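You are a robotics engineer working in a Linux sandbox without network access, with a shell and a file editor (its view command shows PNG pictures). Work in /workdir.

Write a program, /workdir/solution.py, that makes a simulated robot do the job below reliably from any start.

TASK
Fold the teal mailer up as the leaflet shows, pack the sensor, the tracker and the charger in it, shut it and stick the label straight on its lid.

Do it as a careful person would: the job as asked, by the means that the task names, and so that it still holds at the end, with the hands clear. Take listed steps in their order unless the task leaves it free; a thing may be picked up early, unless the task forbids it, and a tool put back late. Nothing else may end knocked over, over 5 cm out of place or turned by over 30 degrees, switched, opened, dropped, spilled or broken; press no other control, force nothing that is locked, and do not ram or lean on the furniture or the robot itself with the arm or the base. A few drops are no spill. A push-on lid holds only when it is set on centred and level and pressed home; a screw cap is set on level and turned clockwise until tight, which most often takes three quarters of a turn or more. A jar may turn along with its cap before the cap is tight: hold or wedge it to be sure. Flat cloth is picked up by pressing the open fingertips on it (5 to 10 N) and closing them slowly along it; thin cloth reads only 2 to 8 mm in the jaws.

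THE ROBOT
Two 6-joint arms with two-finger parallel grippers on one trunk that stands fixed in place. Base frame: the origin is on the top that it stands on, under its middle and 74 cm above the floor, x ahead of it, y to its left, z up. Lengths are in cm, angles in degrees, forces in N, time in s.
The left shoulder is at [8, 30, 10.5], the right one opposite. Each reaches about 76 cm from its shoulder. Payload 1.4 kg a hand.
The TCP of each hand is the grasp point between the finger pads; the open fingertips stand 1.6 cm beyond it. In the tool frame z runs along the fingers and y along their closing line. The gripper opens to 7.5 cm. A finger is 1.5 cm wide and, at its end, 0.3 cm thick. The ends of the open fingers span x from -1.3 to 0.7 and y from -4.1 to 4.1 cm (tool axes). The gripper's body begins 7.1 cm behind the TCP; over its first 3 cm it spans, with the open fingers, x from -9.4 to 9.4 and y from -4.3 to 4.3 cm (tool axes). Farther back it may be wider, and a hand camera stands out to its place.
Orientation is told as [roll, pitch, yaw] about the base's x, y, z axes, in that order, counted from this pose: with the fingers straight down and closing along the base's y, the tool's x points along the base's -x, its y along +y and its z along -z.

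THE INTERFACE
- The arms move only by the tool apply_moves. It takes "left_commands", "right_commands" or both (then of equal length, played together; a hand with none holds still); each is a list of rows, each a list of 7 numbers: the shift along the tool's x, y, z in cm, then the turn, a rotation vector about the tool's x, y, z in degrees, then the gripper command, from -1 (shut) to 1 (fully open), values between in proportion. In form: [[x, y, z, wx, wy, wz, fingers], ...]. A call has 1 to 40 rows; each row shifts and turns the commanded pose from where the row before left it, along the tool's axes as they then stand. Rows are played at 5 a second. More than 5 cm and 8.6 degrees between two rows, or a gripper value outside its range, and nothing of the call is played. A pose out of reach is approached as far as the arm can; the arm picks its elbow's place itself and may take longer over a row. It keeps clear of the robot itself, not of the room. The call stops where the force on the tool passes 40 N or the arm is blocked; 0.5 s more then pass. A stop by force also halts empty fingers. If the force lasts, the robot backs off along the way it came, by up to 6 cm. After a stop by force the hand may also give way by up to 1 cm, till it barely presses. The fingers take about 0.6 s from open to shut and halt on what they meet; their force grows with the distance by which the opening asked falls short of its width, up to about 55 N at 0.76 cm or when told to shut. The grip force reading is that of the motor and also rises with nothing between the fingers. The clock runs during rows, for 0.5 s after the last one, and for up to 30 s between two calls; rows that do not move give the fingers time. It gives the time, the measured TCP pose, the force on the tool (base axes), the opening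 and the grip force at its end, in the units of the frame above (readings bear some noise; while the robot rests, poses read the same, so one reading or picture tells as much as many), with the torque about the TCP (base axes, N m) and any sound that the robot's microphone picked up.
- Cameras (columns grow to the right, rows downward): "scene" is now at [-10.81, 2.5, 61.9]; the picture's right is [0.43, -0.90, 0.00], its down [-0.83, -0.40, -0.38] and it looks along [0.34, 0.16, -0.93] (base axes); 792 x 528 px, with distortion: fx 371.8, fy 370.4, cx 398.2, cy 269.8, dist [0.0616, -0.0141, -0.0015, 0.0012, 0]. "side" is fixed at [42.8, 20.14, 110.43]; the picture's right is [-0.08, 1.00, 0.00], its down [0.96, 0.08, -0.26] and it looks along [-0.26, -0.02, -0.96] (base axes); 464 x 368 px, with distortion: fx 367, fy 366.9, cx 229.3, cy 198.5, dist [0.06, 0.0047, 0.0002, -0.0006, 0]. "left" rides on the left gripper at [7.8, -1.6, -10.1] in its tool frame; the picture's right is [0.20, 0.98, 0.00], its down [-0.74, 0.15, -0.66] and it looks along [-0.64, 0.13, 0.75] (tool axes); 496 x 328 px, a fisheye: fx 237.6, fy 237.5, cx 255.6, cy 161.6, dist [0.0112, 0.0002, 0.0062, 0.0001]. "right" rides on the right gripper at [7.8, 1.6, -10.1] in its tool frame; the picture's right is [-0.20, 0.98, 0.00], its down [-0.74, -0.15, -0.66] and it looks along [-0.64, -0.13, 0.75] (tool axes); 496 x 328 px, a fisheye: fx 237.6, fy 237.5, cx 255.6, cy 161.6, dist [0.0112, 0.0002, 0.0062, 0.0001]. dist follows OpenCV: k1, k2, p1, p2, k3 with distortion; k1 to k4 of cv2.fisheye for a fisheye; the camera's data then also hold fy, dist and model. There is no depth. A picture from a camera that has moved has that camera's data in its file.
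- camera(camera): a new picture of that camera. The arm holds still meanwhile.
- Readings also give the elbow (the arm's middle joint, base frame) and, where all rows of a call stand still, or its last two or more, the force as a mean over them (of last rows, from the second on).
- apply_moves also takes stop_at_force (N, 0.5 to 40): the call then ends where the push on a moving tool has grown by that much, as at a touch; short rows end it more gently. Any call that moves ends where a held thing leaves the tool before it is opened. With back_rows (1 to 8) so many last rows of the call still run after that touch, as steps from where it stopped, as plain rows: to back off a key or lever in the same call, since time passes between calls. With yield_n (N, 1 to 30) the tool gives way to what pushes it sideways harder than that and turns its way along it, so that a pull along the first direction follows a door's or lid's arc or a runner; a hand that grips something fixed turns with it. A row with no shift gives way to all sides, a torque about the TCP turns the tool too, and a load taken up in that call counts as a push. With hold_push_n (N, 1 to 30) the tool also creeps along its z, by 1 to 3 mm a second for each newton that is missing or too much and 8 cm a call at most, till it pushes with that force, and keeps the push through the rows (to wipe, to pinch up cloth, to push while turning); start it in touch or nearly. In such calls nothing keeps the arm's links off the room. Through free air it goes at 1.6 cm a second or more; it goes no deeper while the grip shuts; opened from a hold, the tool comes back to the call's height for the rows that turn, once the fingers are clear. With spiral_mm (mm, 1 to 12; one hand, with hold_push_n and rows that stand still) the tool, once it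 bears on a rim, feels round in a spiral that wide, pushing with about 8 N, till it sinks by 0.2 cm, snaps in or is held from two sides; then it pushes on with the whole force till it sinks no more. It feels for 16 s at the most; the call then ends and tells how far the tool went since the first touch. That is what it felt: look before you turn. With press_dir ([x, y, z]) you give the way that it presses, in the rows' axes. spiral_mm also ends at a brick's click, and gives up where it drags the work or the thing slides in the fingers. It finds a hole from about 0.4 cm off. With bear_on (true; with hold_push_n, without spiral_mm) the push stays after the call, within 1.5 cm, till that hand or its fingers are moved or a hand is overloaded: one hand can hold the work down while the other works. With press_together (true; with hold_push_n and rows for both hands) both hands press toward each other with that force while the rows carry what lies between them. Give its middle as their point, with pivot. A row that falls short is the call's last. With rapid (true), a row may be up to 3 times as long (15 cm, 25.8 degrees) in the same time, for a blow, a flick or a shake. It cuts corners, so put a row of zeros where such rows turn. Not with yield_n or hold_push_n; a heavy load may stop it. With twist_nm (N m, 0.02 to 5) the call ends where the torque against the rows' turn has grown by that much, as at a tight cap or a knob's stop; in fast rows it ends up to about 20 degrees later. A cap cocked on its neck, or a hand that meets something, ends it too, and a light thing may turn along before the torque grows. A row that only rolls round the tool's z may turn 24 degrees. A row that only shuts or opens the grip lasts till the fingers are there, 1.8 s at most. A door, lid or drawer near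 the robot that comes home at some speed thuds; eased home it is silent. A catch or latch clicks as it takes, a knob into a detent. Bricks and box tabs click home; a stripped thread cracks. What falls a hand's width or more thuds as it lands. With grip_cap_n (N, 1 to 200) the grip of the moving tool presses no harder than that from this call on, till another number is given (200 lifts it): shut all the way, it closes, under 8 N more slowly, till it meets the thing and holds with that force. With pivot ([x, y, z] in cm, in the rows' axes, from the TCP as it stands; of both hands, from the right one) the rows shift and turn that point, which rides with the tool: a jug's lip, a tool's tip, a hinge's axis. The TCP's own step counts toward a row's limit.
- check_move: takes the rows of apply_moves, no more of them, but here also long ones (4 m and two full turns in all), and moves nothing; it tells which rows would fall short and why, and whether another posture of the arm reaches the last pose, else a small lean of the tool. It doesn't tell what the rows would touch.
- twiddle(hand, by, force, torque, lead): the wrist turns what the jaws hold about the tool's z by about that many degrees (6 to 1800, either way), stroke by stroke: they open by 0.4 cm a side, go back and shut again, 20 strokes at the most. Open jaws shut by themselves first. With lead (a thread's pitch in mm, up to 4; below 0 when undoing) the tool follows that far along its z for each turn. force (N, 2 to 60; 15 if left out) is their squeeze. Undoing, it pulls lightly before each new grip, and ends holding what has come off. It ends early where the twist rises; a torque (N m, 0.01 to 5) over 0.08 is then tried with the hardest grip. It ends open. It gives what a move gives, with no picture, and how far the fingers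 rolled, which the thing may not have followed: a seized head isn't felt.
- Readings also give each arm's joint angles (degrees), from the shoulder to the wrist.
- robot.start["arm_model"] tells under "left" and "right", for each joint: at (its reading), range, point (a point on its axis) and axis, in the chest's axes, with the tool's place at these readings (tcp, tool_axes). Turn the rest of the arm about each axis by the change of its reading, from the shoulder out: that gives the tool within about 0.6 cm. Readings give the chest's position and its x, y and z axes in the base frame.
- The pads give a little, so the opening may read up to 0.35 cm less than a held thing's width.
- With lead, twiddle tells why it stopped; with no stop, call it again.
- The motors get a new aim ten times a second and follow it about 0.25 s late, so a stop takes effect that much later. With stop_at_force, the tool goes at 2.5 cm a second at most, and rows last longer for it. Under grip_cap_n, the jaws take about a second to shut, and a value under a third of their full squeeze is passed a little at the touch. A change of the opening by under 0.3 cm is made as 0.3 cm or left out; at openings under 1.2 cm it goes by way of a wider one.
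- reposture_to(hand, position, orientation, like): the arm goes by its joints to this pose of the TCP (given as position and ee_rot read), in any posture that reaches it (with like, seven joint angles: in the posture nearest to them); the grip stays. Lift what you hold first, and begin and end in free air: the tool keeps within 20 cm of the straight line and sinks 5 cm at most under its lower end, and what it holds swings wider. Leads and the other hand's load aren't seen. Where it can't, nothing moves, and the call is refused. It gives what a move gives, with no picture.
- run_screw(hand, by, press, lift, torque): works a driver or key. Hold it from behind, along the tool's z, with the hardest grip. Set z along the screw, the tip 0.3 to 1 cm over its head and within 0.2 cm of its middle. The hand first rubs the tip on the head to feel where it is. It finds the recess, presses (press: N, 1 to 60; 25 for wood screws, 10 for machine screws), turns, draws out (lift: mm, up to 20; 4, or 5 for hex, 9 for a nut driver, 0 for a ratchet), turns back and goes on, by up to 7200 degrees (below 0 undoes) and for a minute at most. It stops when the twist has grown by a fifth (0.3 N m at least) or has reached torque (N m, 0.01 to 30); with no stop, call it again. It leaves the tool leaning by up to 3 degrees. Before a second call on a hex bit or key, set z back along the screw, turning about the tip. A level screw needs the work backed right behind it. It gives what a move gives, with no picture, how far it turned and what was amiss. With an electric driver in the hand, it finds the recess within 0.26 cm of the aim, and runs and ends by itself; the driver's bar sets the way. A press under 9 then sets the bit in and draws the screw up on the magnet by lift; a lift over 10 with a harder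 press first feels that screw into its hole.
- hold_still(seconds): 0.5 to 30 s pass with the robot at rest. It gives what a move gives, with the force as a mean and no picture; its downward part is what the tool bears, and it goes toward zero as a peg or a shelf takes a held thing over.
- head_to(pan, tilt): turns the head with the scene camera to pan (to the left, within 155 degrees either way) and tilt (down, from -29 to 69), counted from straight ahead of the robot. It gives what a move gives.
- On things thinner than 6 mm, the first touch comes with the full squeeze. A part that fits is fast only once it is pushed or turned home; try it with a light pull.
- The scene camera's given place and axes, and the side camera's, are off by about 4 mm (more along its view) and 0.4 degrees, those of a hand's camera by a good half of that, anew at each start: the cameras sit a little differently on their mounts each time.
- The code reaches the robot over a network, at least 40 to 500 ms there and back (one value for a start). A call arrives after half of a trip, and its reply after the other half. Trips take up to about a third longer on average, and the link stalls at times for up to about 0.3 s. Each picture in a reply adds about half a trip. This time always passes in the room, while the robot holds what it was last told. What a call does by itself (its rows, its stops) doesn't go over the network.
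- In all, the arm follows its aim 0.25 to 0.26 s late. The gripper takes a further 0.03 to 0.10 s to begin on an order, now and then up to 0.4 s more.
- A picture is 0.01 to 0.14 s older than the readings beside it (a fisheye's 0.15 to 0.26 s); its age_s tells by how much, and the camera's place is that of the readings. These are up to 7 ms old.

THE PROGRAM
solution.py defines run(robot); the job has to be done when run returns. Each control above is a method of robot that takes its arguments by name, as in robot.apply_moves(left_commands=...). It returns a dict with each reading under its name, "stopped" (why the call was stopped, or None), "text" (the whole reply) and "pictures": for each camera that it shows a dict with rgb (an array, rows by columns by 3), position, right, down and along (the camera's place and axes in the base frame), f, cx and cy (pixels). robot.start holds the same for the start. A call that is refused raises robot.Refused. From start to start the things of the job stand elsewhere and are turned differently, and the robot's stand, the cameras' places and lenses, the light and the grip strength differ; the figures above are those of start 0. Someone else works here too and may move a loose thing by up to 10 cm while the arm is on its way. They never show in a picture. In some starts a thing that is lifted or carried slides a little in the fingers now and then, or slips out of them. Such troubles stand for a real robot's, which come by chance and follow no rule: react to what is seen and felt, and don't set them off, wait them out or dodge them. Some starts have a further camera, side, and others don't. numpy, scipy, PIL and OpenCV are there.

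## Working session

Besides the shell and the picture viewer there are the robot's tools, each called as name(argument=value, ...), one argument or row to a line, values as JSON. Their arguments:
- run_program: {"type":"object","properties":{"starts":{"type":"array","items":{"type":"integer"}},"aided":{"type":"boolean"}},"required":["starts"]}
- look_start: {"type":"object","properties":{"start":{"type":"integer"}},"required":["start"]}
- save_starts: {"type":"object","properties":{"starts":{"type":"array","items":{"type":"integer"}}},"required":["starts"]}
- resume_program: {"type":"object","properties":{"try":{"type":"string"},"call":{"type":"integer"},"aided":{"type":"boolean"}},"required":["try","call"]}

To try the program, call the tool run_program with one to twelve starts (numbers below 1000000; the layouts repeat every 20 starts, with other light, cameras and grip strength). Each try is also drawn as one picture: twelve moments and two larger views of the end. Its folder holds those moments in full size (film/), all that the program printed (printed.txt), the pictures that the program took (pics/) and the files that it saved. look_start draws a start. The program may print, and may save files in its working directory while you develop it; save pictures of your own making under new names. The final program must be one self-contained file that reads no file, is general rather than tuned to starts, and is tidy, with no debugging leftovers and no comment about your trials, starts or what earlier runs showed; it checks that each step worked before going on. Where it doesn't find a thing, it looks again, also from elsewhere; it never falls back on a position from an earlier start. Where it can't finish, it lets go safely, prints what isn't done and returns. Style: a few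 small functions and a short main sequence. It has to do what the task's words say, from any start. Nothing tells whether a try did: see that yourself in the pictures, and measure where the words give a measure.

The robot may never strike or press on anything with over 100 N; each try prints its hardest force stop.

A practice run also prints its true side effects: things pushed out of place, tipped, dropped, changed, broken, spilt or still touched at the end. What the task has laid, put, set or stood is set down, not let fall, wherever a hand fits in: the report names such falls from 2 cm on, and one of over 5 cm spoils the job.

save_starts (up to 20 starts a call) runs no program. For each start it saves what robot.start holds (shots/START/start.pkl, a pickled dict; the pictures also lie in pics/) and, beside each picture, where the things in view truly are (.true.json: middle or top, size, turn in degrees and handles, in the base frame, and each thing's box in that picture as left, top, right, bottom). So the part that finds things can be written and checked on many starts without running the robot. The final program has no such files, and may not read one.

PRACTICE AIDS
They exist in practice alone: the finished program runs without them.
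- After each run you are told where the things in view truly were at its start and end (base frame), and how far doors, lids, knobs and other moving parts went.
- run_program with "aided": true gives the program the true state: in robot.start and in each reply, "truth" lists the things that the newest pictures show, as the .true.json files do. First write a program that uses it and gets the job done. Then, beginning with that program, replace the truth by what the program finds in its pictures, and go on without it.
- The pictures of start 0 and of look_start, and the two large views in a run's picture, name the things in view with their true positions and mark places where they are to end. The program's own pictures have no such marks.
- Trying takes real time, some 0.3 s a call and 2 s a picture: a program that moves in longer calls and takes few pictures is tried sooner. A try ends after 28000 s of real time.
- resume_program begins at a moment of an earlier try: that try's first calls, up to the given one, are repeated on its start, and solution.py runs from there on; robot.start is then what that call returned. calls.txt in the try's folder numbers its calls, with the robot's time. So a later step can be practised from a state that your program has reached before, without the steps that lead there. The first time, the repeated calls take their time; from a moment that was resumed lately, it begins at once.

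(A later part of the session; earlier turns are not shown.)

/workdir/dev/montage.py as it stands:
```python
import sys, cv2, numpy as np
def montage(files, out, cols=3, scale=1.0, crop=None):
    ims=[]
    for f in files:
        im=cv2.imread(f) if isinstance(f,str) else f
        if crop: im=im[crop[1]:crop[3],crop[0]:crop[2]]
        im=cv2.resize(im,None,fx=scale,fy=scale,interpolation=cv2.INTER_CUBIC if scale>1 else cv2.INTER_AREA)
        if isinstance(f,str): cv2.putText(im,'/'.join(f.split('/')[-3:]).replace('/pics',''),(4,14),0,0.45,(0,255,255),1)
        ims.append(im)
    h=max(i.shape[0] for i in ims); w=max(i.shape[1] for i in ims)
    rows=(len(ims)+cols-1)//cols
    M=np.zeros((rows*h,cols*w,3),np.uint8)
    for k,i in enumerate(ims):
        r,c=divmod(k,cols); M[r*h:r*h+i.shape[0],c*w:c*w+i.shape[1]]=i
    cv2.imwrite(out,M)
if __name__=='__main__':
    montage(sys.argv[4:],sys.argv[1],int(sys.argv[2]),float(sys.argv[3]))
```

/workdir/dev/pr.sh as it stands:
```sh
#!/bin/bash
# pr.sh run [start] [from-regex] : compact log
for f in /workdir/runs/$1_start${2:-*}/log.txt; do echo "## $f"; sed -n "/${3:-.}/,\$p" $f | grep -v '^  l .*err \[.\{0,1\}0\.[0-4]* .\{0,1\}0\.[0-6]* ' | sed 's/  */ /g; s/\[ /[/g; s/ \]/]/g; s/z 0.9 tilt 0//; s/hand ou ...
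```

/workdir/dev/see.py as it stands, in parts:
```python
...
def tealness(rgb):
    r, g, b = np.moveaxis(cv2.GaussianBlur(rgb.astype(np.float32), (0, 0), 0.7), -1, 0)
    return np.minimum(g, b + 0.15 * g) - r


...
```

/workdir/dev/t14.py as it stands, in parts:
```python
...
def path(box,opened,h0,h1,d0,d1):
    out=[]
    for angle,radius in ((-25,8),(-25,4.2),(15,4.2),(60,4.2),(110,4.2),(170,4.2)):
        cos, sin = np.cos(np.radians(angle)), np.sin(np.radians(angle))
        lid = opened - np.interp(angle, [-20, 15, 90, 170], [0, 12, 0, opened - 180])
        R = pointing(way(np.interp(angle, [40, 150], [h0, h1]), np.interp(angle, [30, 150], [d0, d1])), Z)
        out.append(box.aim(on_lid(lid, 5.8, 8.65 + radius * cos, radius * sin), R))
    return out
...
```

```bash
cd /workdir; for s in 11 19 9 14 4 7 2; do echo "# $s"; dev/pr.sh 045 $s | sed -n '/== 3.2/,/== 4.2/p' | sed 's/stops so far: [0-9], the hardest at [0-9]* N//' | grep -v -E '^ ! [0-9]+ [0-9.]+ *$|^ pinch|^grip|^ l |more\)|^==' | sed -E 's/ (front|back|lid|fe.|be.) -?[0-9]+(\/-?[0-9]+\??)?//g' | cut -c1-150; done
```

```text
# 11
 ! 298 665.0 stopped: stopped in row 4 (left hand): the held thing left the tool; the commanded pose is now the 
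 ! 300 668.7 stopped: stopped in row 10 (left hand): the force on the tool passed its limit at 40 N (the reading heard: click, click 
Starting this step again: the arm was held up (stopped in row 10 (left hand): the force on the tool passed its limit at 40 N (the readings are from af
 L 304 678.8 [2.3] [31.6 0.1 -2.5] err [-0.2 -0.2 0.5] outer+ 91/90 top+ 87/82 inner+ 91/97
 AGAIN 2 a side wall has not locked
 314 696.1 l aim [0. 9.5 1.9] is [0.2 9.8 0.7] rot 1 F [-2. -1. 23.] w 0.94
 T 315 box [31.9 0.4 -3.] z 0.2 tilt 0 outer+ 90 top+ 86 inner+ 94
 319 703.3 l aim [0. 9.5 3.7] is [-0. 9.8 0.9] rot 3 F [1. -1. 16.] w 0.97
 T 320 box [31.9 0.4 -3.] z 0.2 tilt 0 outer+ 90 top+ 90 inner+ 91
 L 326 714.0 [2.2] [31.8 0.2 -2.5] err [-0.1 -0.3 0.5] outer+ 91/90 top+ 87/88 inner+ 91/91
 ! 347 746.0 stopped: stopped in row 4 (right hand): the held thing left the tool; the commanded pose is now the 
 ! 349 750.3 stopped: stopped in row 11 (right hand): the held thing left the tool; the commanded pose is now th heard: click, click 
 350 751.3 r aim [0. 9.5 0.7] is [0.1 9.5 0.9] rot 0 F [-0. 0. 25.] w 0.85
 T 351 box [32.2 0.3 -2.] z 0.2 tilt 0 outer- 90 top- 85 inner- 95
 355 758.1 r aim [0. 9.5 2.5] is [0.3 9.5 0.4] rot 1 F [0. -1. 11.] w 0.95
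 T 356 box [32.2 0.3 -2.] z 0.2 tilt 0 outer- 90 top- 90 inner- 90
 ! 357 759.9 stopped: stopped in row 1 (right hand): the held thing left the tool; the commanded pose is now the 
 L 363 771.0 [0.6] [32.3 -0.1 -2.3] err [-0. -0.4 -0.3] outer- 91/90 top- 88/89 inner- 92/90?
# 19
 ! 235 605.5 stopped: stopped in row 5 (left hand): the held thing left the tool; the commanded pose is now the 
 ! 237 609.7 stopped: stopped in row 7 (left hand): the held thing left the tool; the commanded pose is now the 
 238 611.6 l aim [0. 9.5 1.2] is [-0.3 10.2 1.7] rot 2 F [5. 1. 32.] w 0.85
 T 239 box [32.6 0.1 -1.] z 0.2 tilt 0 outer+ 90 top+ 70 inner+ 110
 ! 243 621.2 heard: click, click
 243 621.2 l aim [0. 9.5 2.8] is [-1.2 10.2 1.6] rot 3 F [2. 1. 20.] w 0.99
 T 244 box [32.6 0.1 -1.] z 0.2 tilt 0 outer+ 90 top+ 89 inner+ 92
 248 629.8 l aim [0. 9.5 3.] is [-1.4 10.2 0.4] rot 4 F [0. -0. 11.] w 0.99
 T 249 box [32.6 0.1 -1.] z 0.2 tilt 0 outer+ 90 top+ 91 inner+ 90
 ! 250 632.5 stopped: stopped in row 2 (left hand): the held thing left the tool; the commanded pose is now the 
 L 256 644.5 [2.0] [32.2 -0.1 -0.2] err [-0.4 -0.2 0.8] outer+ 91/90 top+ 87/90 inner+ 92/90
 ! 278 686.1 stopped: stopped in row 11 (right hand): the held thing left the tool; the commanded pose is now th heard: click, click
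 279 687.3 r aim [-0. 9.5 1.2] is [-0.4 9.4 0.7] rot 1 F [4. -5. 21.] w 0.85
 T 280 box [32.7 0. 0.] z 0.2 tilt 0 outer- 90 top- 86 inner- 94
 ! 284 696.4 stopped: stopped in row 11 (right hand): the held thing left the tool; the commanded pose is now th
 285 697.5 r aim [-0. 9.5 3.] is [-0. 9.6 0.4] rot 2 F [-4. -1. 4.] w 0.95
 T 286 box [32.7 0. 1.] z 0.2 tilt 0 outer- 90 top- 89 inner- 91
 L 292 710.9 [0.4] [32.5 -0.3 1.3] err [-0.2 -0.3 0.3] outer- 90/90 top- 88/88 inner- 92/91?
# 9
 256 633.1 l aim [0. 9.5 0.7] is [0.3 9.7 -0.] rot 1 F [-2. -0. 20.] w 0.92
 T 257 box [33.6 1.7 1.] z 0.2 tilt 3 outer+ 90 top+ 80 inner+ 101
 ! 261 642.0 heard: click, click
 261 642.0 l aim [0. 9.5 2.3] is [-0.2 9.7 3.] rot 0 F [1. 0. 27.] w 0.89
 T 262 box [33.6 1.7 1.] z 0.2 tilt 0 outer+ 90 top+ 80 inner+ 100
 266 649.3 l aim [0. 9.5 2.5] is [0. 9.7 0.3] rot 2 F [1. -1. 13.] w 0.89
 T 267 box [33.6 1.8 1.] z 0.2 tilt 2 outer+ 90 top+ 80 inner+ 100
 L 273 662.5 [1.1] [33.2 1.9 1.5] err [-0.4 0.1 0.5] outer+ 91/90 top+ 87/80 inner+ 91/100
 ! 294 697.4 stopped: stopped in row 3 (right hand): the held thing left the tool; the commanded pose is now the
 ! 296 701.5 stopped: stopped in row 11 (right hand): the force on the tool passed its limit at 40 N (the readin heard: click, click 
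Starting this step again: the arm was held up (stopped in row 11 (right hand): the force on the tool passed its limit at 40 N (the readings are from a
 L 300 714.0 [0.5] [33.6 2.1 3.3] err [-0.1 0. -0.7] outer- 90/90 top- 88/84 inner- 92/95? (top+ 90/80) (inner+ 90/100)
 AGAIN 2 a side wall has not locked
 311 731.8 l aim [37.4 0.2 3.] err [-0.1 -0. 0.2] [0. 0. -0.] F [0. 0. 2.] w 0.23
 L 314 738.0 [0.6] [31.6 0.1 2.] err [-0.2 0. 0.] outer- 90/90 top- 87/84 inner- 92/95? (top+ 90/80) (inner+ 90/100)
 324 757.2 r aim [-0. 9.5 1.] is [0.2 9.7 -0.1] rot 1 F [-1. -1. 18.] w 0.92
 T 325 box [31.9 0. 2.] z 0.2 tilt 0 top+ 80 inner+ 100 outer- 90 top- 91 inner- 89
 329 765.1 r aim [-0. 9.5 2.8] is [0. 9.6 0.2] rot 1 F [-1. 0. 8.] w 0.92
 T 330 box [31.9 -0.1 2.] z 0.2 tilt 0 top+ 79 inner+ 100 outer- 90 top- 93 inner- 87
 ! 331 767.0 stopped: stopped in row 1 (right hand): the held thing left the tool; the commanded pose is now the 
 L 337 777.7 [0.6] [31.7 0. 1.9] err [-0.2 0.1 -0.1] outer- 90/90 top- 88/92 inner- 92/87? (top+ 90/79) (inner+ 90/100)
# 14
 ! 230 513.6 stopped: stopped in row 5 (left hand): the held thing left the tool; the commanded pose is now the 
 ! 232 518.1 stopped: stopped in row 11 (left hand): the held thing left the tool; the commanded pose is now the heard: click, click
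 233 518.9 l aim [0. 9.5 0.7] is [-0.6 9.9 0.6] rot 2 F [-5. 2. 21.] w 0.86
 T 234 box [32.9 0.4 -4.] z 0.2 tilt 0 outer+ 90 top+ 86 inner+ 95
 238 526.0 l aim [0. 9.5 2.5] is [-0.8 9.8 0.3] rot 2 F [0. -1. 14.] w 0.96
 T 239 box [32.8 0.5 -4.] z 0.2 tilt 0 outer+ 90 top+ 90 inner+ 91
 ! 240 527.4 stopped: stopped in row 1 (left hand): the held thing left the tool; the commanded pose is now the 
 L 246 538.4 [2.2] [32.4 0.6 -2.4] err [-0.4 -0. 1.6] outer+ 92/90 top+ 88/88 inner+ 91/91
 ! 267 568.5 stopped: stopped in row 3 (right hand): the held thing left the tool; the commanded pose is now the
 270 573.3 r aim [-0. 9.5 1.5] is [-0.3 9.7 2.1] rot 1 F [4. 0. 31.] w 0.82
 T 271 box [32.8 0.7 -2.] z 0.2 tilt 0 outer- 90 top- 68 inner- 112
 ! 275 581.2 heard: click, click
 275 581.2 r aim [-0. 9.5 3.1] is [-0.1 9.7 3.7] rot 1 F [1. 0. 30.] w 0.92
 T 276 box [32.8 0.7 -2.] z 0.2 tilt 0 outer- 90 top- 82 inner- 99
 280 588.3 r aim [-0. 9.5 3.3] is [-0. 9.7 0.5] rot 2 F [2. -2. 13.] w 0.92
 T 281 box [32.7 0.7 -2.] z 0.2 tilt 0 outer- 90 top- 84 inner- 97
 L 287 599.2 [0.5] [32.5 0.5 -2.] err [-0.2 -0.2 -0.] outer- 91/90 top- 88/83 inner- 92/96?
# 4
 238 597.0 r aim [37.5 -0.2 3.] err [-0. 0. 0.1] [-0. 0. -0.] F [0. -0. 4.] w 0.22
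 L 241 603.3 [2.3] [31.6 -0.1 -2.7] err [-0.1 -0.1 0.3]
 ! 262 638.5 stopped: stopped in row 3 (left hand): the held thing left the tool; the commanded pose is now the 
 ! 264 643.2 stopped: stopped in row 11 (left hand): the held thing left the tool; the commanded pose is now the heard: click, click 
 265 644.5 l aim [0. 9.5 0.8] is [-0.4 9.7 0.7] rot 1 F [-2. -1. 26.] w 0.84
 T 266 box [31.9 0. -4.] z 0.2 tilt 0 outer+ 90 top+ 87 inner+ 94
 270 654.0 l aim [0. 9.5 2.6] is [-0.1 9.8 0.4] rot 2 F [-2. 0. 15.] w 0.98
 T 271 box [31.9 0.1 -3.] z 0.2 tilt 1 outer+ 90 top+ 90 inner+ 91
 L 277 666.3 [2.5, 1.9] [31.7 0.1 -2.8] err [-0.2 0. 0.2] outer+ 91/90 top+ 88/89 inner+ 92/91
 ! 299 704.3 stopped: stopped in row 4 (right hand): the held thing left the tool; the commanded pose is now the 
 ! 301 708.9 stopped: stopped in row 11 (right hand): the held thing left the tool; the commanded pose is now th heard: click, click 
 302 710.2 r aim [-0. 9.5 0.7] is [-0.4 9.9 1.2] rot 2 F [2. 1. 29.] w 0.86
 T 303 box [32.2 0.1 -2.] z 0.2 tilt 0 outer- 90 top- 83 inner- 98
 307 718.9 r aim [-0. 9.5 2.5] is [0.1 9.8 0.4] rot 2 F [1. -2. 16.] w 0.96
 T 308 box [32.2 0. -2.] z 0.2 tilt 0 outer- 90 top- 89 inner- 92
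 L 314 730.8 [0.6] [32.1 -0.2 -2.1] err [-0.1 -0.2 -0.1] outer- 91/90 top- 88/88 inner- 92/91?
# 7
 ! 235 587.8 heard: click, click
 235 587.8 l aim [0. 9.5 0.9] is [0.8 9.8 1.] rot 1 F [-3. 0. 23.] w 0.94
 T 236 box [31.9 0.6 -2.] z 0.2 tilt 0 outer+ 90 top+ 80 inner+ 100
 240 596.4 l aim [0. 9.5 2.7] is [0.6 9.9 0.9] rot 2 F [-1. -0. 16.] w 0.94
 T 241 box [32.1 0.9 -3.] z 0.2 tilt 0 outer+ 90 top+ 83 inner+ 98
 L 247 608.5 [2.5, 3.8, 1.1] [32.3 1. -4.1] err [0.2 0.1 -1.1] outer+ 90/90 top+ 88/82 inner+ 90/98
 ! 269 648.0 stopped: stopped in row 3 (right hand): the held thing left the tool; the commanded pose is now the
 ! 271 653.0 stopped: stopped in row 11 (right hand): the held thing left the tool; the commanded pose is now th heard: click, click
 272 654.2 r aim [-0. 9.5 0.7] is [0.4 9.8 0.2] rot 3 F [1. -2. 19.] w 0.84
 T 273 box [32.4 0.8 -2.] z 0.2 tilt 2 top+ 81 inner+ 98 outer- 90 top- 86 inner- 94
 277 662.4 r aim [-0. 9.5 2.5] is [0.1 9.8 0.6] rot 3 F [0. 1. 17.] w 1.01
 T 278 box [32.4 0.7 -2.] z 0.2 tilt 1 top+ 81 inner+ 98 outer- 90 top- 91 inner- 89
 L 284 675.4 [0.4] [32.2 0.7 -2.1] err [-0.1 0.1 -0.1] outer- 91/90 top- 88/90 inner- 92/89? (top+ 90/81) (inner+ 90/98)
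# 2
 ! 246 607.4 stopped: stopped in row 5 (left hand): the held thing left the tool; the commanded pose is now the 
 ! 248 612.3 heard: click, click
 248 612.3 l aim [0. 9.5 0.9] is [-0.6 9.8 0.] rot 2 F [-1. 0. 19.] w 0.95
 T 249 box [33.4 -0.8 -3.] z 0.2 tilt 1 outer+ 90 top+ 84 inner+ 96
 253 621.3 l aim [0. 9.5 2.7] is [-0.5 10.1 0.4] rot 2 F [-0. -1. 12.] w 0.95
 T 254 box [33.4 -0.7 -3.] z 0.2 tilt 0 outer+ 90 top+ 88 inner+ 92
 ! 255 623.4 stopped: stopped in row 1 (left hand): the held thing left the tool; the commanded pose is now the 
 L 261 635.0 [1.1] [33.3 -0.5 -1.6] err [0. -0. 1.4] outer+ 90/90 top+ 87/88 inner+ 91/92?
 ! 282 671.6 stopped: stopped in row 3 (right hand): the held thing left the tool; the commanded pose is now the
 ! 284 676.1 heard: click, click
 284 676.1 r aim [-0. 9.5 1.] is [0.3 9.5 0.1] rot 0 F [-2. -0. 21.] w 0.95
 T 285 box [33.3 -0.6 -1.] z 0.2 tilt 2 outer- 90 top- 84 inner- 96
 289 684.7 r aim [-0. 9.5 2.8] is [0.4 9.6 0.6] rot 1 F [1. -2. 14.] w 0.95
 T 290 box [33.4 -0.6 0.] z 0.2 tilt 0 outer- 90 top- 88 inner- 92
 ! 291 686.7 stopped: stopped in row 1 (right hand): the held thing left the tool; the commanded pose is now the
 L 297 698.0 [2.8, 3.2, 2.9, 2.8] [33.6 -0.7 0.2] err [0.2 -0.1 0.2] outer- 91/90 top- 88/87 inner- 92/92
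```

```bash
cd /workdir; for s in 11 14 4 7 2 19; do echo "# $s"; dev/pr.sh 045 $s | sed -n '/== 5.3/,/== 7.1/p' | sed 's/stops so far: [0-9], the hardest at [0-9]* N//' | grep -v -E '^ ! [0-9]+ [0-9.]+ *$|^ pinch|^grip|^ l |more\)|^==| F [0-9]+ [a-z]+ (scene|right) \[.*err \[-?0\.[0-4]* -?0\.[0-4]* ' | cut -c1-170; done; cat runs/045_start14/printed.txt | tail -5; ls runs/045_start14/film
```

```text
# 11
 453 975.8 r aim [29.2 -10.6 3.] err [0.1 -0.1 0.2] [0. -0. 0.] F [0. 2. 2.] w 0.22
 L 456 981.6 [1.4] [25.9 -6.1 -54.3] err [-0. -0.2 0.7] lid -38/-38? tuck 72/74
 464 996.8 sensor r aim [20.5 -31.8 0.5] err [-0. -0.1 0.] [-0. 0. 0.] F [1. 1. 5.] w 4.41
 L 467 999.9 [1.5] [25.9 -6.1 -54.5] err [-0. -0.2 0.5] lid -38/-39 tuck 72/74?
 473 1017.7 down r aim [29.9 -2.7 0.8] err [0. -0.1 0.4] [-0. 0. -0.] F [1. 0. 11.] w 4.41
 L 477 1028.3 [5.8, 5.8, 5.8, 5.8] [25.9 -6. -54.4] err [-0.1 -0.1 0.6] lid -37/-39? tuck 72/74
 F 478 sensor scene None true [29.4, -2.7, 1.2] 126.0 z 1.2 tilt 0 
 F 483 charger right [29. -28.1 -1.5] err [-0.6 -0.1 0.5]  
 485 1043.6 charger r aim [29. -28.1 0.5] err [0.2 0.2 -0.] [0. -0. 0.] F [-1. -2. 5.] w 4.3
 L 488 1046.4 [6.3, 6.3, 5.9, 5.9] [25.9 -6. -54.2] err [-0.1 -0.1 0.8] lid -37/-39? tuck 72/74?
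 493 1059.2 down r aim [21.4 -8.7 0.8] err [0. 0.2 0.6] [0. -0. 0.] F [1. -1. 11.] w 4.3
 L 497 1069.7 [6.4, 6.2, 6.2, 6.2] [25.9 -6. -54.1] err [-0.1 -0.1 0.9] lid -37/-39? tuck 72/74
 F 498 charger scene None true [21.1, -8.4, 1.2] 125.0 z 1.2 tilt 0 
 505 1084.1 tracker r aim [29.5 -35.1 0.5] err [-0. 0. -0.1] [0. 0. 0.] F [0. 1. 5.] w 3.91
 L 508 1086.9 [6.4, 6.4, 6.5, 6.4] [25.9 -6. -54.1] err [-0.1 -0.1 0.9] lid -37/-39? tuck 72/74
 512 1097.5 down r aim [25.6 -5.7 0.8] err [-0.2 0. 0.2] [-0. 0. -0.] F [2. -0. 8.] w 3.91
 L 516 1108.1 [12.1, 12.1, 12.8, 12.1] [25.9 -6. -53.9] err [-0.1 -0.1 1.1] lid -37/-39? tuck 72/74
 F 517 tracker scene [25.6 -6.2 137.1] err [0.4 -0.7 12.1] z 1.2 tilt 0 
 523 1130.3 r aim [4.7 -3. 6.6] is [4.6 -3.3 5.8] rot 3 F [1. -1. 10.] w 0.0
 523 1130.3 l aim [0.7 -1. 12.5] is [1. -1. 13.2] rot 2 F [-6. 1. -1.] w 6.01
 T 524 box [26. -5.9 -55.] z 0.2 tilt 0 lid 44 tuck 74
 531 1139.8 r aim [4.9 -0. 7.4] is [4.6 -0.2 7.1] rot 1 F [-3. -1. -1.] w 0.0
 531 1139.8 l aim [2.5 -1. 9.7] is [2.5 -1.2 10.6] rot 2 F [-2. -1. 7.] w 5.99
 T 532 box [25.7 -5.7 -54.] z 0.2 tilt 0 lid 66 tuck 120
 534 1143.2 l aim [3.2 -1. 6.7] is [2.9 -1. 7.] rot 2 F [0. -0. 16.] w 5.99
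 T 535 box [25.7 -5.7 -54.] z 0.2 tilt 0 lid 91 tuck 88
 L 539 1161.2 [0.7] [25.8 -6.1 -54.1] err [0.1 -0.4 -0.1] lid 93/91 tuck 90/88
# 14
 378 814.0 r aim [26.2 -11.6 3.] err [0. 0.2 0.1] [-0. 0. -0.] F [-1. 2. 1.] w 0.2
 L 381 820.1 [1.9] [25.5 -5.5 -84.9] err [-0.2 -0.1 0.1] lid -39/-41 tuck 70/73 (top- 90/83)
 388 835.2 r aim [22.9 -17.2 1.8] err [0.3 0.3 -0.3] [1. -0. 0.] F [-4. -4. 3.] w 0.0
Starting this step again: the sensor had to be turned first.
 L 392 844.1 [1.8] [25.6 -5.5 -84.9] err [-0.1 -0.1 0.1] lid -39/-41 tuck 71/73 (top- 90/83)
 AGAIN 2 the sensor is not in the mailer
 F 396 sensor right [23.3 -17.1 98.4] err [-0.1 -0.5 0.4]  
 399 856.6 sensor r aim [23.3 -17.1 0.5] err [-0.1 0. -0.1] [0. 0. -0.] F [-1. 0. 4.] w 4.39
 L 402 859.5 [2.0] [25.6 -5.5 -84.8] err [-0.1 -0.1 0.2] lid -39/-41? tuck 71/73? (top- 90/83) (inner- 90/97)
 408 868.1 down r aim [30.7 -4.6 0.8] err [-0.2 -0.1 0.3] [0. 0. -0.] F [2. -0. 9.] w 4.39
 L 412 875.4 [1.8] [25.6 -5.5 -84.9] err [-0.1 -0.1 0.1] lid -39/-41 tuck 71/73 (top- 90/83)
 F 418 charger right [29.3 -28. 0.2] err [-0.5 -0.2 -0.8]  
 421 890.4 charger r aim [29.3 -28. 0.5] err [0.1 0.1 0.1] [0. -0. -0.] F [0. -1. 4.] w 4.32
 L 424 893.4 [1.8] [25.6 -5.5 -84.9] err [-0.1 -0.1 0.1] lid -39/-41? tuck 71/73? (top- 90/83) (inner- 90/97)
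 431 906.2 down r aim [20.4 -5.5 0.8] err [0. -0.1 0.7] [0. -0. -0.] F [-1. -0. 13.] w 4.29
 L 435 913.5 [2.2] [25.5 -5.5 -84.9] err [-0.2 -0.1 0.1] lid -39/-41 tuck 71/73 (top- 90/83)
 F 436 charger scene None true [20.2, -4.8, 1.2] 95.0 z 1.2 tilt 0 
 444 928.1 tracker r aim [28.7 -34.8 0.5] err [-0.1 0.1 -0.2] [0. 0. -0.] F [-1. -3. 4.] w 3.89
 L 447 931.0 [2.1] [25.6 -5.5 -84.5] err [-0.1 -0.1 0.5] lid -39/-41 tuck 71/73 (top- 90/83) (inner- 90/97)
 454 942.2 down r aim [25.5 -5.1 0.8] err [-0.1 -0.1 0.2] [-0. 0. -0.] F [0. 0. 6.] w 3.89
 L 458 949.5 [4.2, 4.2, 4.3, 4.2] [25.5 -5.5 -84.7] err [-0.2 -0.1 0.3] lid -39/-41 tuck 71/73 (top- 90/83)
 464 966.1 r aim [4.7 -3. 6.6] is [4.9 -3.5 5.7] rot 2 F [2. 1. 9.] w 0.0
 464 966.1 l aim [0.7 -1. 12.5] is [1.1 -1.4 13.2] rot 2 F [-6. -3. -2.] w 6.01
 T 465 box [25.7 -5.4 -85.] z 0.2 tilt 0 lid 44 tuck 73 top- 83 inner- 97
 472 975.8 r aim [4.9 0. 7.4] is [5.1 0.1 7.3] rot 1 F [0. 1. 1.] w 0.0
 472 975.8 l aim [2.5 -1. 9.7] is [2.7 -1.4 10.4] rot 1 F [-2. 1. 6.] w 6.01
 T 473 box [25.7 -5.3 -85.] z 0.2 tilt 0 lid 65 tuck 111 top- 83 inner- 97
 475 979.1 l aim [3.1 -1. 6.7] is [2.8 -1.3 6.5] rot 1 F [-0. -0. 17.] w 6.01
 T 476 box [25.7 -5.3 -85.] z 0.1 tilt 0 lid 91 tuck 88 top- 83 inner- 97
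 L 480 997.2 [0.7] [25.7 -5.5 -85.1] err [-0.1 -0.2 -0.1] lid 91/91 tuck 90/88 (top- 90/83)
# 4
 403 957.6 r aim [29.1 -10.6 3.] err [-0.1 0. -0.] [0. 0. 0.] F [2. -1. 2.] w 0.22
 L 406 964.1 [1.7] [25.7 -6. -54.7] err [-0.1 -0.1 0.3] lid -37/-38? tuck 72/73
 414 982.5 sensor r aim [21.1 -32.2 0.5] err [-0. -0. -0.1] [-0. 0. -0.] F [1. -1. 6.] w 4.39
 L 417 985.7 [1.4] [25.7 -6. -54.9] err [-0.1 -0.1 0.1] lid -37/-38? tuck 71/73?
 423 1005.2 down r aim [29.7 -2.7 0.8] err [-0.1 -0.1 0.4] [-1. 0. -1.] F [1. -2. 11.] w 4.39
 L 427 1016.4 [5.8, 5.8, 6.1, 6.3] [25.7 -6. -54.9] err [-0.2 -0.1 0.1] lid -37/-39? tuck 72/73
 F 428 sensor scene None true [29.3, -2.7, 1.2] 124.0 z 1.2 tilt 0 
 F 433 charger right [29.2 -27.7 -0.6] err [-0.8 0.2 -0.6]  
 436 1035.1 charger r aim [29.2 -27.7 0.5] err [0.2 0. 0.] [-0. -0. -0.] F [-1. -0. 4.] w 4.3
 L 439 1038.4 [5.8, 5.8, 6.1, 5.8] [25.7 -5.9 -54.7] err [-0.2 -0. 0.3] lid -37/-39? tuck 72/73?
 444 1052.2 down r aim [21.2 -8.6 0.8] err [-0. 0.1 0.7] [0. -0. 0.] F [1. -2. 10.] w 4.3
 L 448 1063.4 [6.6, 6.6, 6.5, 6.7] [25.6 -5.9 -54.5] err [-0.2 -0. 0.5] lid -37/-39? tuck 72/73
 F 449 charger scene None true [20.9, -8.3, 1.2] 127.0 z 1.2 tilt 0 
 F 454 tracker right [29.2 -34.6 0.9] err [-0.5 0.2 0.9]  
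 457 1081.4 tracker r aim [29.2 -34.6 0.5] err [0.1 0. -0.1] [0. -0. -0.] F [-3. -2. 4.] w 3.89
 L 460 1084.7 [6.4, 6.4, 6.9, 6.2] [25.6 -5.9 -54.7] err [-0.2 -0. 0.3] lid -37/-39? tuck 70/73
 465 1098.9 down r aim [25.3 -5.6 0.8] err [-0.2 -0.1 0.] [-0. 1. -0.] F [-0. -0. 8.] w 3.89
 L 469 1110.2 [10.8, 10.9, 11.1, 10.8] [25.7 -5.9 -54.6] err [-0.1 -0. 0.4] lid -37/-39? tuck 73/73
 F 470 tracker scene [25.2 -6. 139.9] err [0.4 -0.5 13.9] z 1.2 tilt 0 
 475 1130.5 r aim [4.7 -3. 6.6] is [4.7 -3.5 5.7] rot 2 F [-0. -1. 11.] w 0.0
 475 1130.5 l aim [0.7 -1. 12.5] is [1.2 -1.3 12.8] rot 2 F [-5. -0. -1.] w 6.0
 T 476 box [25.8 -5.9 -55.] z 0.2 tilt 0 lid 43 tuck 73
 483 1142.1 r aim [4.9 0. 7.4] is [4.8 -0.4 6.7] rot 1 F [-4. -1. -2.] w 0.0
 483 1142.1 l aim [2.5 -1. 9.7] is [2.7 -1.4 10.2] rot 1 F [-2. -1. 7.] w 6.0
 T 484 box [25.7 -5.8 -57.] z 0.2 tilt 0 lid 65 tuck 117
 486 1146.3 l aim [3.2 -1. 6.7] is [2.7 -1.3 6.4] rot 2 F [-1. -3. 16.] w 5.98
 T 487 box [25.6 -5.6 -56.] z 0.2 tilt 0 lid 91 tuck 88
 L 491 1165.4 [1.1] [25.7 -5.8 -55.7] err [-0. -0.2 0.3] lid 92/91 tuck 90/88
# 7
 F 365 label scene None true [10.2, 59.8, 7.5] 36.0 z 7.5 tilt 0 
 F 367 label left [10.4 60.9 34.] err [0.2 1.1 -2.] z 7.5 tilt 0 
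 376 910.0 r aim [28.9 -10.6 3.] err [-0.1 0.1 -0.] [0. 0. 0.] F [0. -0. 2.] w 0.21
 L 379 917.5 [1.0] [25.3 -5.8 -55.1] err [-0.3 0.2 -0.1] lid -39/-40? tuck 73/74 (top+ 90/81)
 385 933.2 sensor r aim [20.3 -32. 0.5] err [0.1 0.1 -0.1] [0. -0. 0.] F [2. 0. 4.] w 4.41
 ? IK right 0.8 [-16. -23. 126. 83. 73. -114.]
 L 388 936.5 [0.8] [25.3 -5.8 -54.9] err [-0.3 0.2 0.1] lid -39/-40 tuck 72/74 (top+ 90/81)
 393 948.0 down r aim [29.4 -2.4 0.8] err [0.2 -0.2 0.3] [-0. -0. -1.] F [-0. 0. 8.] w 4.41
 L 397 956.7 [5.3, 5.3, 4.9, 5.5] [25.4 -5.7 -54.9] err [-0.3 0.3 0.1] lid -39/-40 tuck 73/74 (top+ 90/81) (inner+ 90/98)
 F 398 sensor scene None true [29.5, -2.7, 1.2] -55.0 z 1.2 tilt 0 
 F 400 charger scene [26.9 -25.2 -2.] err [-0.5 0.4 -1.]  
 F 403 charger right [26.8 -25.3 -2.4] err [-0.6 0.3 -1.4]  
 407 976.5 charger r aim [26.8 -25.3 0.5] err [-0. -0. -0.1] [-0. 0. -0.] F [2. -1. 5.] w 4.3
 L 410 979.8 [5.0, 5.0, 5.2, 5.1] [25.4 -5.7 -55.] err [-0.3 0.3 0.] lid -39/-40 tuck 73/74? (top+ 90/81) (inner+ 90/98)
 415 994.1 down r aim [20.9 -8.4 0.8] err [0.1 -0. 0.4] [0. 0. -1.] F [1. 0. 10.] w 4.3
 ? IK right 0.6 [44. 6. 96. 83. 69. -80.]
 L 419 1005.4 [5.3, 5.3, 5.4, 5.0] [25.3 -5.7 -54.8] err [-0.4 0.3 0.2] lid -38/-40 tuck 73/74 (top+ 90/81)
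 F 420 charger scene None true [20.6, -8.2, 1.2] 125.0 z 1.2 tilt 0 
 427 1022.4 tracker r aim [28.6 -34.7 0.5] err [0.1 0.1 0.1] [1. -0. 0.] F [-0. -1. 5.] w 3.88
 L 430 1025.6 [4.8, 4.8, 5.1, 5.3] [25.3 -5.7 -54.7] err [-0.4 0.3 0.3] lid -39/-40 tuck 73/74 (top+ 90/81)
 437 1041.6 down r aim [25.1 -5.4 0.8] err [-0.3 0. 0.2] [-0. 1. -0.] F [2. -1. 8.] w 3.88
 L 441 1050.5 [9.4, 9.4, 8.8, 9.5] [25.3 -5.7 -54.6] err [-0.4 0.3 0.4] lid -38/-40 tuck 72/74 (top+ 90/81) (inner+ 90/98)
 447 1072.2 r aim [4.7 -3. 6.6] is [4.7 -3.3 5.9] rot 1 F [-2. -0. 10.] w 0.0
 447 1072.2 l aim [0.7 -1. 12.5] is [0.9 -1.4 12.9] rot 2 F [-5. -0. -1.] w 5.98
 T 448 box [25.7 -6. -55.] z 0.2 tilt 0 lid 44 tuck 74 top+ 81 inner+ 98
 455 1083.5 r aim [4.9 -0. 7.4] is [4.7 -0.2 7.3] rot 1 F [-3. -2. -2.] w 0.0
 455 1083.5 l aim [2.5 -1. 9.7] is [2.2 -1.7 10.4] rot 2 F [-2. -3. 7.] w 5.98
 T 456 box [25.4 -5.8 -56.] z 0.2 tilt 0 lid 66 tuck 122 top+ 81 inner+ 98
 458 1087.8 l aim [3.2 -1. 6.7] is [2.5 -1.5 6.7] rot 1 F [-0. -3. 17.] w 5.95
 T 459 box [25.4 -5.8 -56.] z 0.2 tilt 0 lid 91 tuck 88 top+ 81 inner+ 99
 L 463 1106.8 [0.4] [25.4 -5.7 -56.1] err [-0.1 0.2 -0.1] lid 92/91 tuck 90/88? (top+ 90/81) (inner+ 90/99)
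# 2
 F 385 label scene None true [11.5, 49.9, 7.5] -28.0 z 7.5 tilt 0 
 F 387 label left [11.1 50.5 151.6] err [-0.4 0.6 -0.4] z 7.5 tilt 0 
 397 957.0 r aim [29.5 -10.6 3.] err [-0.2 -0.2 0.] [-0. 1. -0.] F [1. 2. 2.] w 0.23
 L 400 964.3 [0.9] [26.2 -6.2 -54.7] err [0.1 0. 0.3] lid -34/-34? tuck 73/74?
 F 404 sensor right [21. -32.1 99.7] err [-0.2 0.9 0.7]  
 407 980.9 sensor r aim [21. -32.1 0.5] err [0.1 0.1 -0.1] [-0. 1. 0.] F [-1. -2. 4.] w 4.41
 L 410 984.2 [1.0] [26.2 -6.2 -54.7] err [0.1 0. 0.3] lid -33/-34 tuck 73/74?
 417 1005.3 down r aim [30.2 -2.8 0.8] err [-0. 0.2 0.4] [-0. -0. 0.] F [1. -1. 10.] w 4.41
 L 421 1015.9 [5.1, 5.2, 5.4, 4.7] [26.2 -6.2 -54.8] err [0.1 0. 0.2] lid -33/-34? tuck 72/74
 F 422 sensor scene None true [29.5, -2.6, 1.2] 125.0 z 1.2 tilt 0 
 F 427 charger right None true [30.2, -27.9, 0.9] 1.0  
 431 1035.6 charger r aim [30.6 -28. 0.5] err [0.1 -0.2 0.2] [-0. -0. -0.] F [2. 2. 6.] w 4.29
 L 434 1039.0 [5.3, 5.3, 4.9, 4.9] [26.1 -6.2 -54.6] err [0. 0. 0.4] lid -33/-34? tuck 72/74?
 439 1052.9 down r aim [21.6 -8.9 0.8] err [-0.2 -0. 0.8] [0. -0. -0.] F [0. -1. 10.] w 4.29
 L 443 1063.4 [5.2, 5.2, 4.8, 4.8] [26.1 -6.2 -54.7] err [0.1 -0. 0.3] lid -33/-34? tuck 73/74 (wing- 91/82)
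 F 444 charger scene None true [21.6, -9.9, 1.2] 125.0 z 1.2 tilt 0 
 F 446 tracker scene [32. -35.6 -0.3] err [1. -0.3 -0.3]  
 F 449 tracker right [30.2 -35. 0.] err [-0.8 0.3 0.]  
 453 1083.0 tracker r aim [30.2 -35. 0.5] err [-0.2 0.2 -0.3] [0. 0. 0.] F [0. -1. 4.] w 3.91
 L 456 1086.4 [5.5, 5.5, 5.2, 5.2] [26. -6.2 -54.6] err [0. -0. 0.4] lid -33/-34? tuck 73/74 (wing- 91/82)
 463 1103.4 down r aim [25.8 -5.9 0.8] err [-0.4 -0.5 -0.1] [-1. 0. 0.] F [-0. -1. 6.] w 3.91
 L 467 1114.0 [10.8, 9.4, 10.0, 9.9] [26.1 -6.2 -54.6] err [0.1 0. 0.4] lid -33/-34 tuck 73/74 (wing- 91/82)
 F 468 tracker scene None true [24.9, -6.0, 1.2] 127.0 z 1.2 tilt 0 
 473 1134.8 r aim [4.7 -3. 6.6] is [4.9 -3.5 5.9] rot 2 F [2. 1. 9.] w 0.0
 473 1134.8 l aim [0.7 -1. 12.5] is [1. -1.3 13.1] rot 1 F [-5. -1. -2.] w 6.0
 T 474 box [26. -6.2 -55.] z 0.2 tilt 0 lid 45 tuck 74
 481 1146.7 r aim [4.9 -0. 7.4] is [4.9 -0.4 7.1] rot 1 F [-4. -2. -1.] w 0.0
 481 1146.7 l aim [2.5 -1. 9.7] is [2.8 -1.4 10.7] rot 2 F [-2. -1. 6.] w 6.0
 T 482 box [26. -6.2 -55.] z 0.2 tilt 0 lid 65 tuck 116
 484 1151.1 l aim [3.2 -1. 6.7] is [2.9 -1.6 6.7] rot 2 F [-2. -2. 16.] w 6.0
 T 485 box [25.9 -6.1 -56.] z 0.2 tilt 0 lid 91 tuck 88
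 L 489 1171.3 [0.5] [26.3 -6.2 -55.5] err [0.3 -0.1 0.5] lid 92/91 tuck 90/88?
# 19
 377 941.4 r aim [29.1 -10.6 3.] err [0. -0. 0.2] [0. -0. -0.] F [-0. 0. 2.] w 0.24
 L 380 947.8 [1.1] [25.9 -6.2 -55.] err [-0.2 -0.2 1.] lid -37/-38? tuck 71/72
 386 964.2 sensor r aim [20.5 -32.5 0.5] err [0.2 0. 0.1] [0. -0. -0.] F [0. -2. 5.] w 4.42
 L 389 967.7 [1.4] [25.8 -6.2 -55.2] err [-0.3 -0.2 0.8] lid -37/-38? tuck 71/72
 394 979.2 down r aim [29.9 -2.9 0.8] err [-0.1 -0. 0.4] [-0. -0. -0.] F [0. -2. 8.] w 4.39
 L 398 990.7 [5.6, 5.6, 6.2, 6.8] [25.9 -6.2 -55.] err [-0.2 -0.2 1.] lid -37/-39? tuck 71/72
 F 399 sensor scene None true [29.4, -2.7, 1.2] -56.0 z 1.2 tilt 0 
 F 404 charger right None true [30.2, -28.1, 0.9] -1.0  
 407 1010.4 charger r aim [30.1 -28.4 0.5] err [0. 0. -0.1] [-0. -0. 0.] F [-0. -0. 4.] w 4.32
 L 410 1013.9 [5.8, 5.8, 5.8, 5.8] [25.8 -6.2 -54.9] err [-0.3 -0.2 1.1] lid -37/-39? tuck 71/72?
 415 1027.8 down r aim [21.4 -8.9 0.8] err [-0.1 0. 0.6] [0. 0. -0.] F [2. -1. 11.] w 4.32
 L 419 1039.5 [7.1, 7.1, 6.6, 6.9] [25.7 -6.3 -54.8] err [-0.4 -0.3 1.2] lid -37/-39? tuck 70/72
 F 420 charger scene None true [21.2, -9.2, 1.2] 124.0 z 1.2 tilt 0 
 F 422 tracker scene [30.4 -35.6 -2.3] err [0.4 -0.7 -1.3]  
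 F 425 tracker right [29.3 -34.7 -0.1] err [-0.7 0.2 0.9]  
 427 1057.8 tracker r aim [29.3 -34.7 0.5] err [0.1 0.1 0.1] [0. -0. 0.] F [1. -2. 5.] w 3.91
 L 430 1061.2 [6.2, 6.2, 6.2, 6.4] [25.7 -6.3 -54.9] err [-0.4 -0.3 1.1] lid -37/-39? tuck 71/72 (wing- 91/82)
 434 1073.7 down r aim [25.5 -5.9 0.8] err [-0.2 -0.2 0.3] [-0. 1. -1.] F [1. -1. 9.] w 3.91
 L 438 1085.2 [11.5, 11.0, 11.7, 11.0] [25.7 -6.2 -54.7] err [-0.4 -0.2 1.3] lid -37/-39? tuck 69/72
 F 439 tracker scene [25.3 -6.6 125.8] err [0.3 -0.5 1.8] z 1.2 tilt 0 
 445 1109.5 r aim [4.7 -3. 6.6] is [4.8 -3.4 5.9] rot 2 F [2. -0. 9.] w 0.0
 445 1109.5 l aim [0.7 -1. 12.5] is [1. -1.2 13.1] rot 2 F [-5. 0. -2.] w 5.95
 T 446 box [26.1 -6. -56.] z 0.2 tilt 0 lid 44 tuck 72
 453 1121.8 r aim [4.9 -0. 7.4] is [4.8 -0.2 7.4] rot 1 F [-2. -2. -1.] w 0.0
 453 1121.8 l aim [2.5 -1. 9.7] is [2.7 -1.3 10.5] rot 2 F [-3. -1. 7.] w 5.95
 T 454 box [26. -6. -55.] z 0.2 tilt 0 lid 64 tuck 117
 456 1126.3 l aim [3.2 -1. 6.7] is [2.8 -1.4 6.5] rot 2 F [0. -1. 15.] w 5.95
 T 457 box [25.9 -5.8 -56.] z 0.2 tilt 0 lid 91 tuck 88
 L 461 1146.6 [0.8] [25.9 -6.3 -55.3] err [-0.1 -0.4 0.7] lid 92/91 tuck 90/88?
00_0s.png
01_114s.png
02_303s.png
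03_573s.png
04_712s.png
05_799s.png
06_845s.png
07_914s.png
08_951s.png
09_1028s.png
10_1056s.png
11_1094s.png
```

View /workdir/runs/045_start14/film.png

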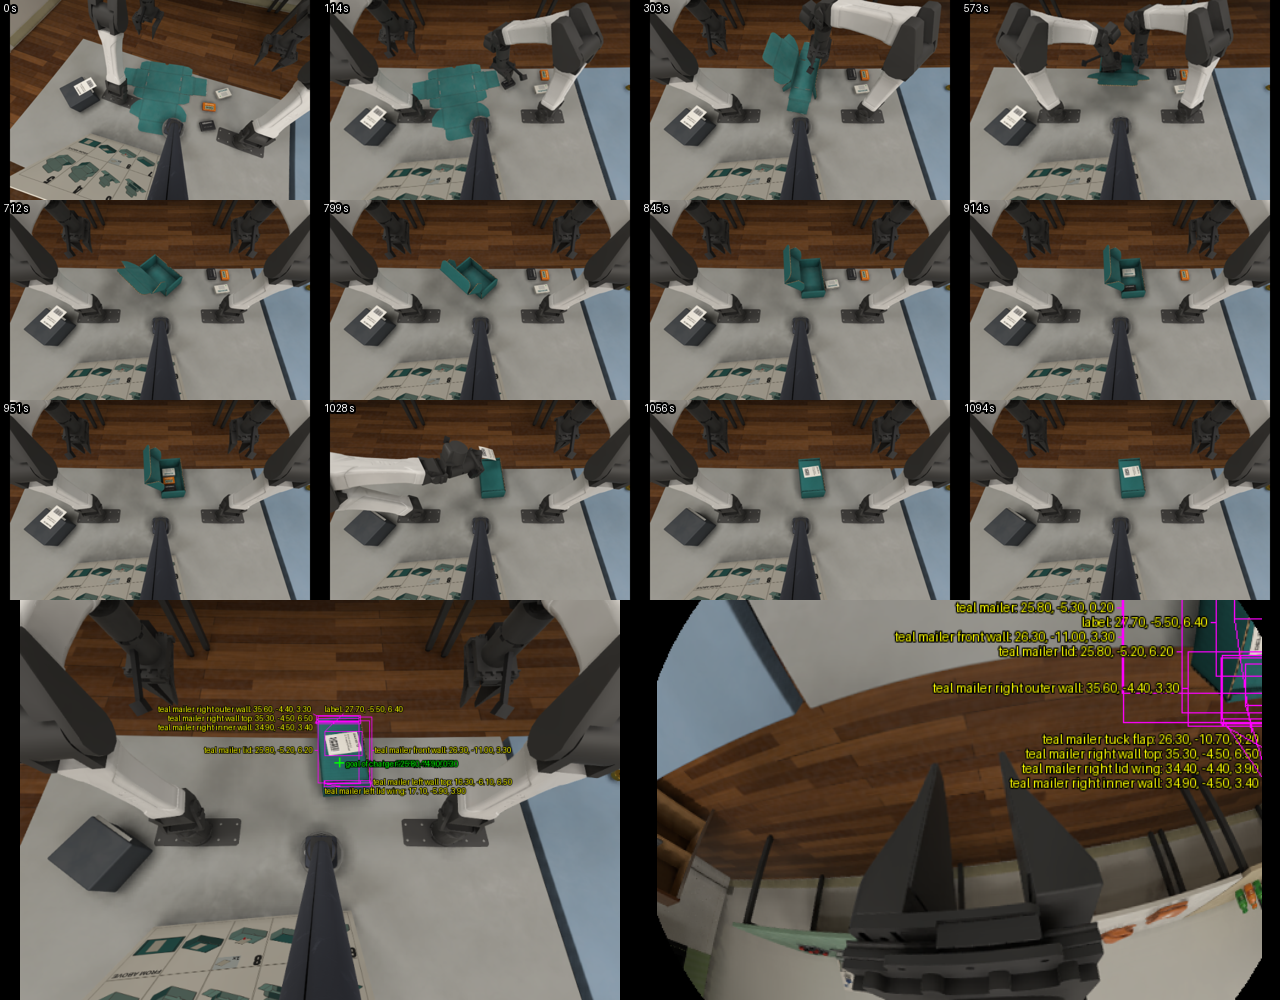

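```bash
cd /workdir; python3 - <<'E'
import cv2,numpy as np,glob,sys
sys.path.insert(0,'dev')
from montage import montage
fs=[f'shots/{s}/pics/000_scene.png' for s in (0,2,5,9,11,14,16,19)]
fs=[f if glob.glob(f) else glob.glob(f.replace('000_scene','*scene'))[0] for f in fs]
montage(fs,'/tmp/m.png',4,1.0,(0,280,400,528))
E
```

```text
(no output)
```

View /tmp/m.png

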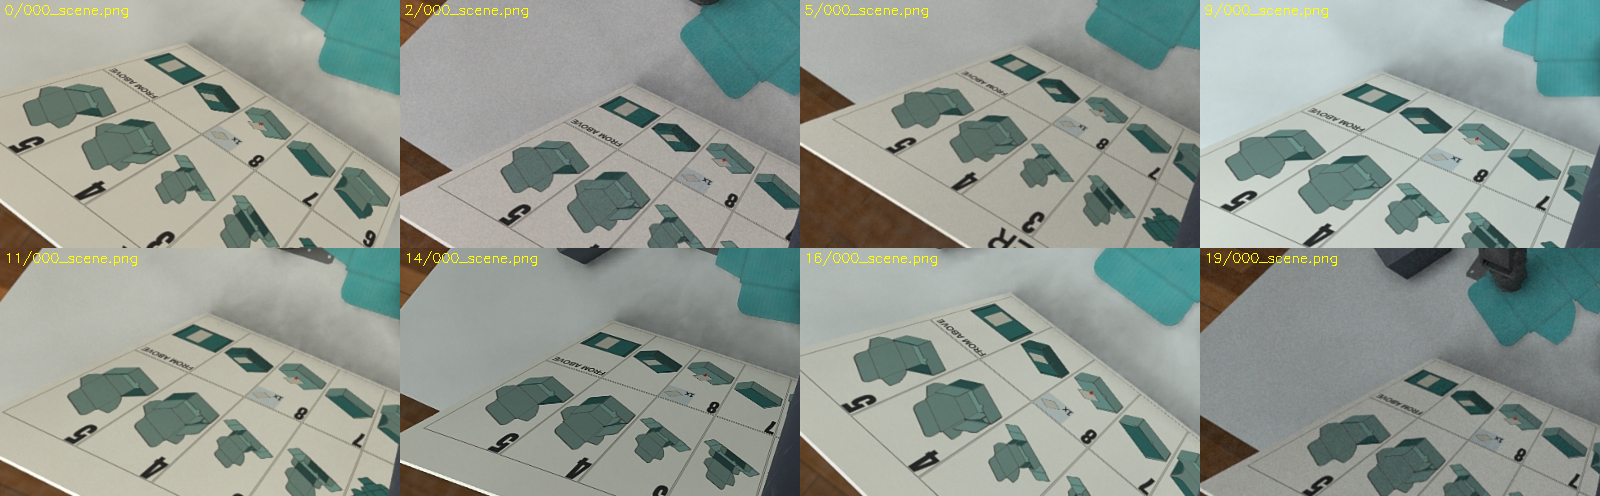

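```bash
cd /workdir; python3 - <<'E'
import cv2,numpy as np,glob,sys
sys.path.insert(0,'dev')
from montage import montage
from see import *
out=[]
for s in range(20):
    f=glob.glob(f'shots/{s}/pics/*scene.png')[0]
    im=cv2.imread(f); big=cv2.resize(im[300:480,100:330],None,fx=6,fy=6,interpolation=cv2.INTER_CUBIC)
    rgb=big[...,::-1].astype(np.float32)
    t=(tealness(rgb)/(rgb.max(2)+10)>0.3).astype(np.uint8)
    cs,h=cv2.findContours(t,cv2.RETR_EXTERNAL,cv2.CHAIN_APPROX_NONE)
    cs=[c for c in cs if 8000<cv2.contourArea(cv2.convexHull(c))<70000 and c[:,0,1].min()>2]
    if not cs: continue
    c=min(cs,key=lambda c:c[:,0,0].mean()+c[:,0,1].mean()); hull=cv2.convexHull(c)
    for e in np.arange(2,60):
        q=cv2.approxPolyDP(hull,e,True)
        if len(q)<=4: break
    q=q[:,0].astype(np.float32)
    if len(q)!=4: continue
    k=np.argmin(q[:,0]); q=np.roll(q,-k,0)
    H=cv2.getPerspectiveTransform(q,np.float32([[10,10],[10,210],[127,210],[127,10]][::-1])[[3,0,1,2]])
    w=cv2.warpPerspective(big,H,(137,220)); cv2.putText(w,str(s),(12,28),0,0.6,(0,0,255),2); out.append(w)
montage(out,'/tmp/m.png',10,1.0)
E
```

```text
(no output)
```

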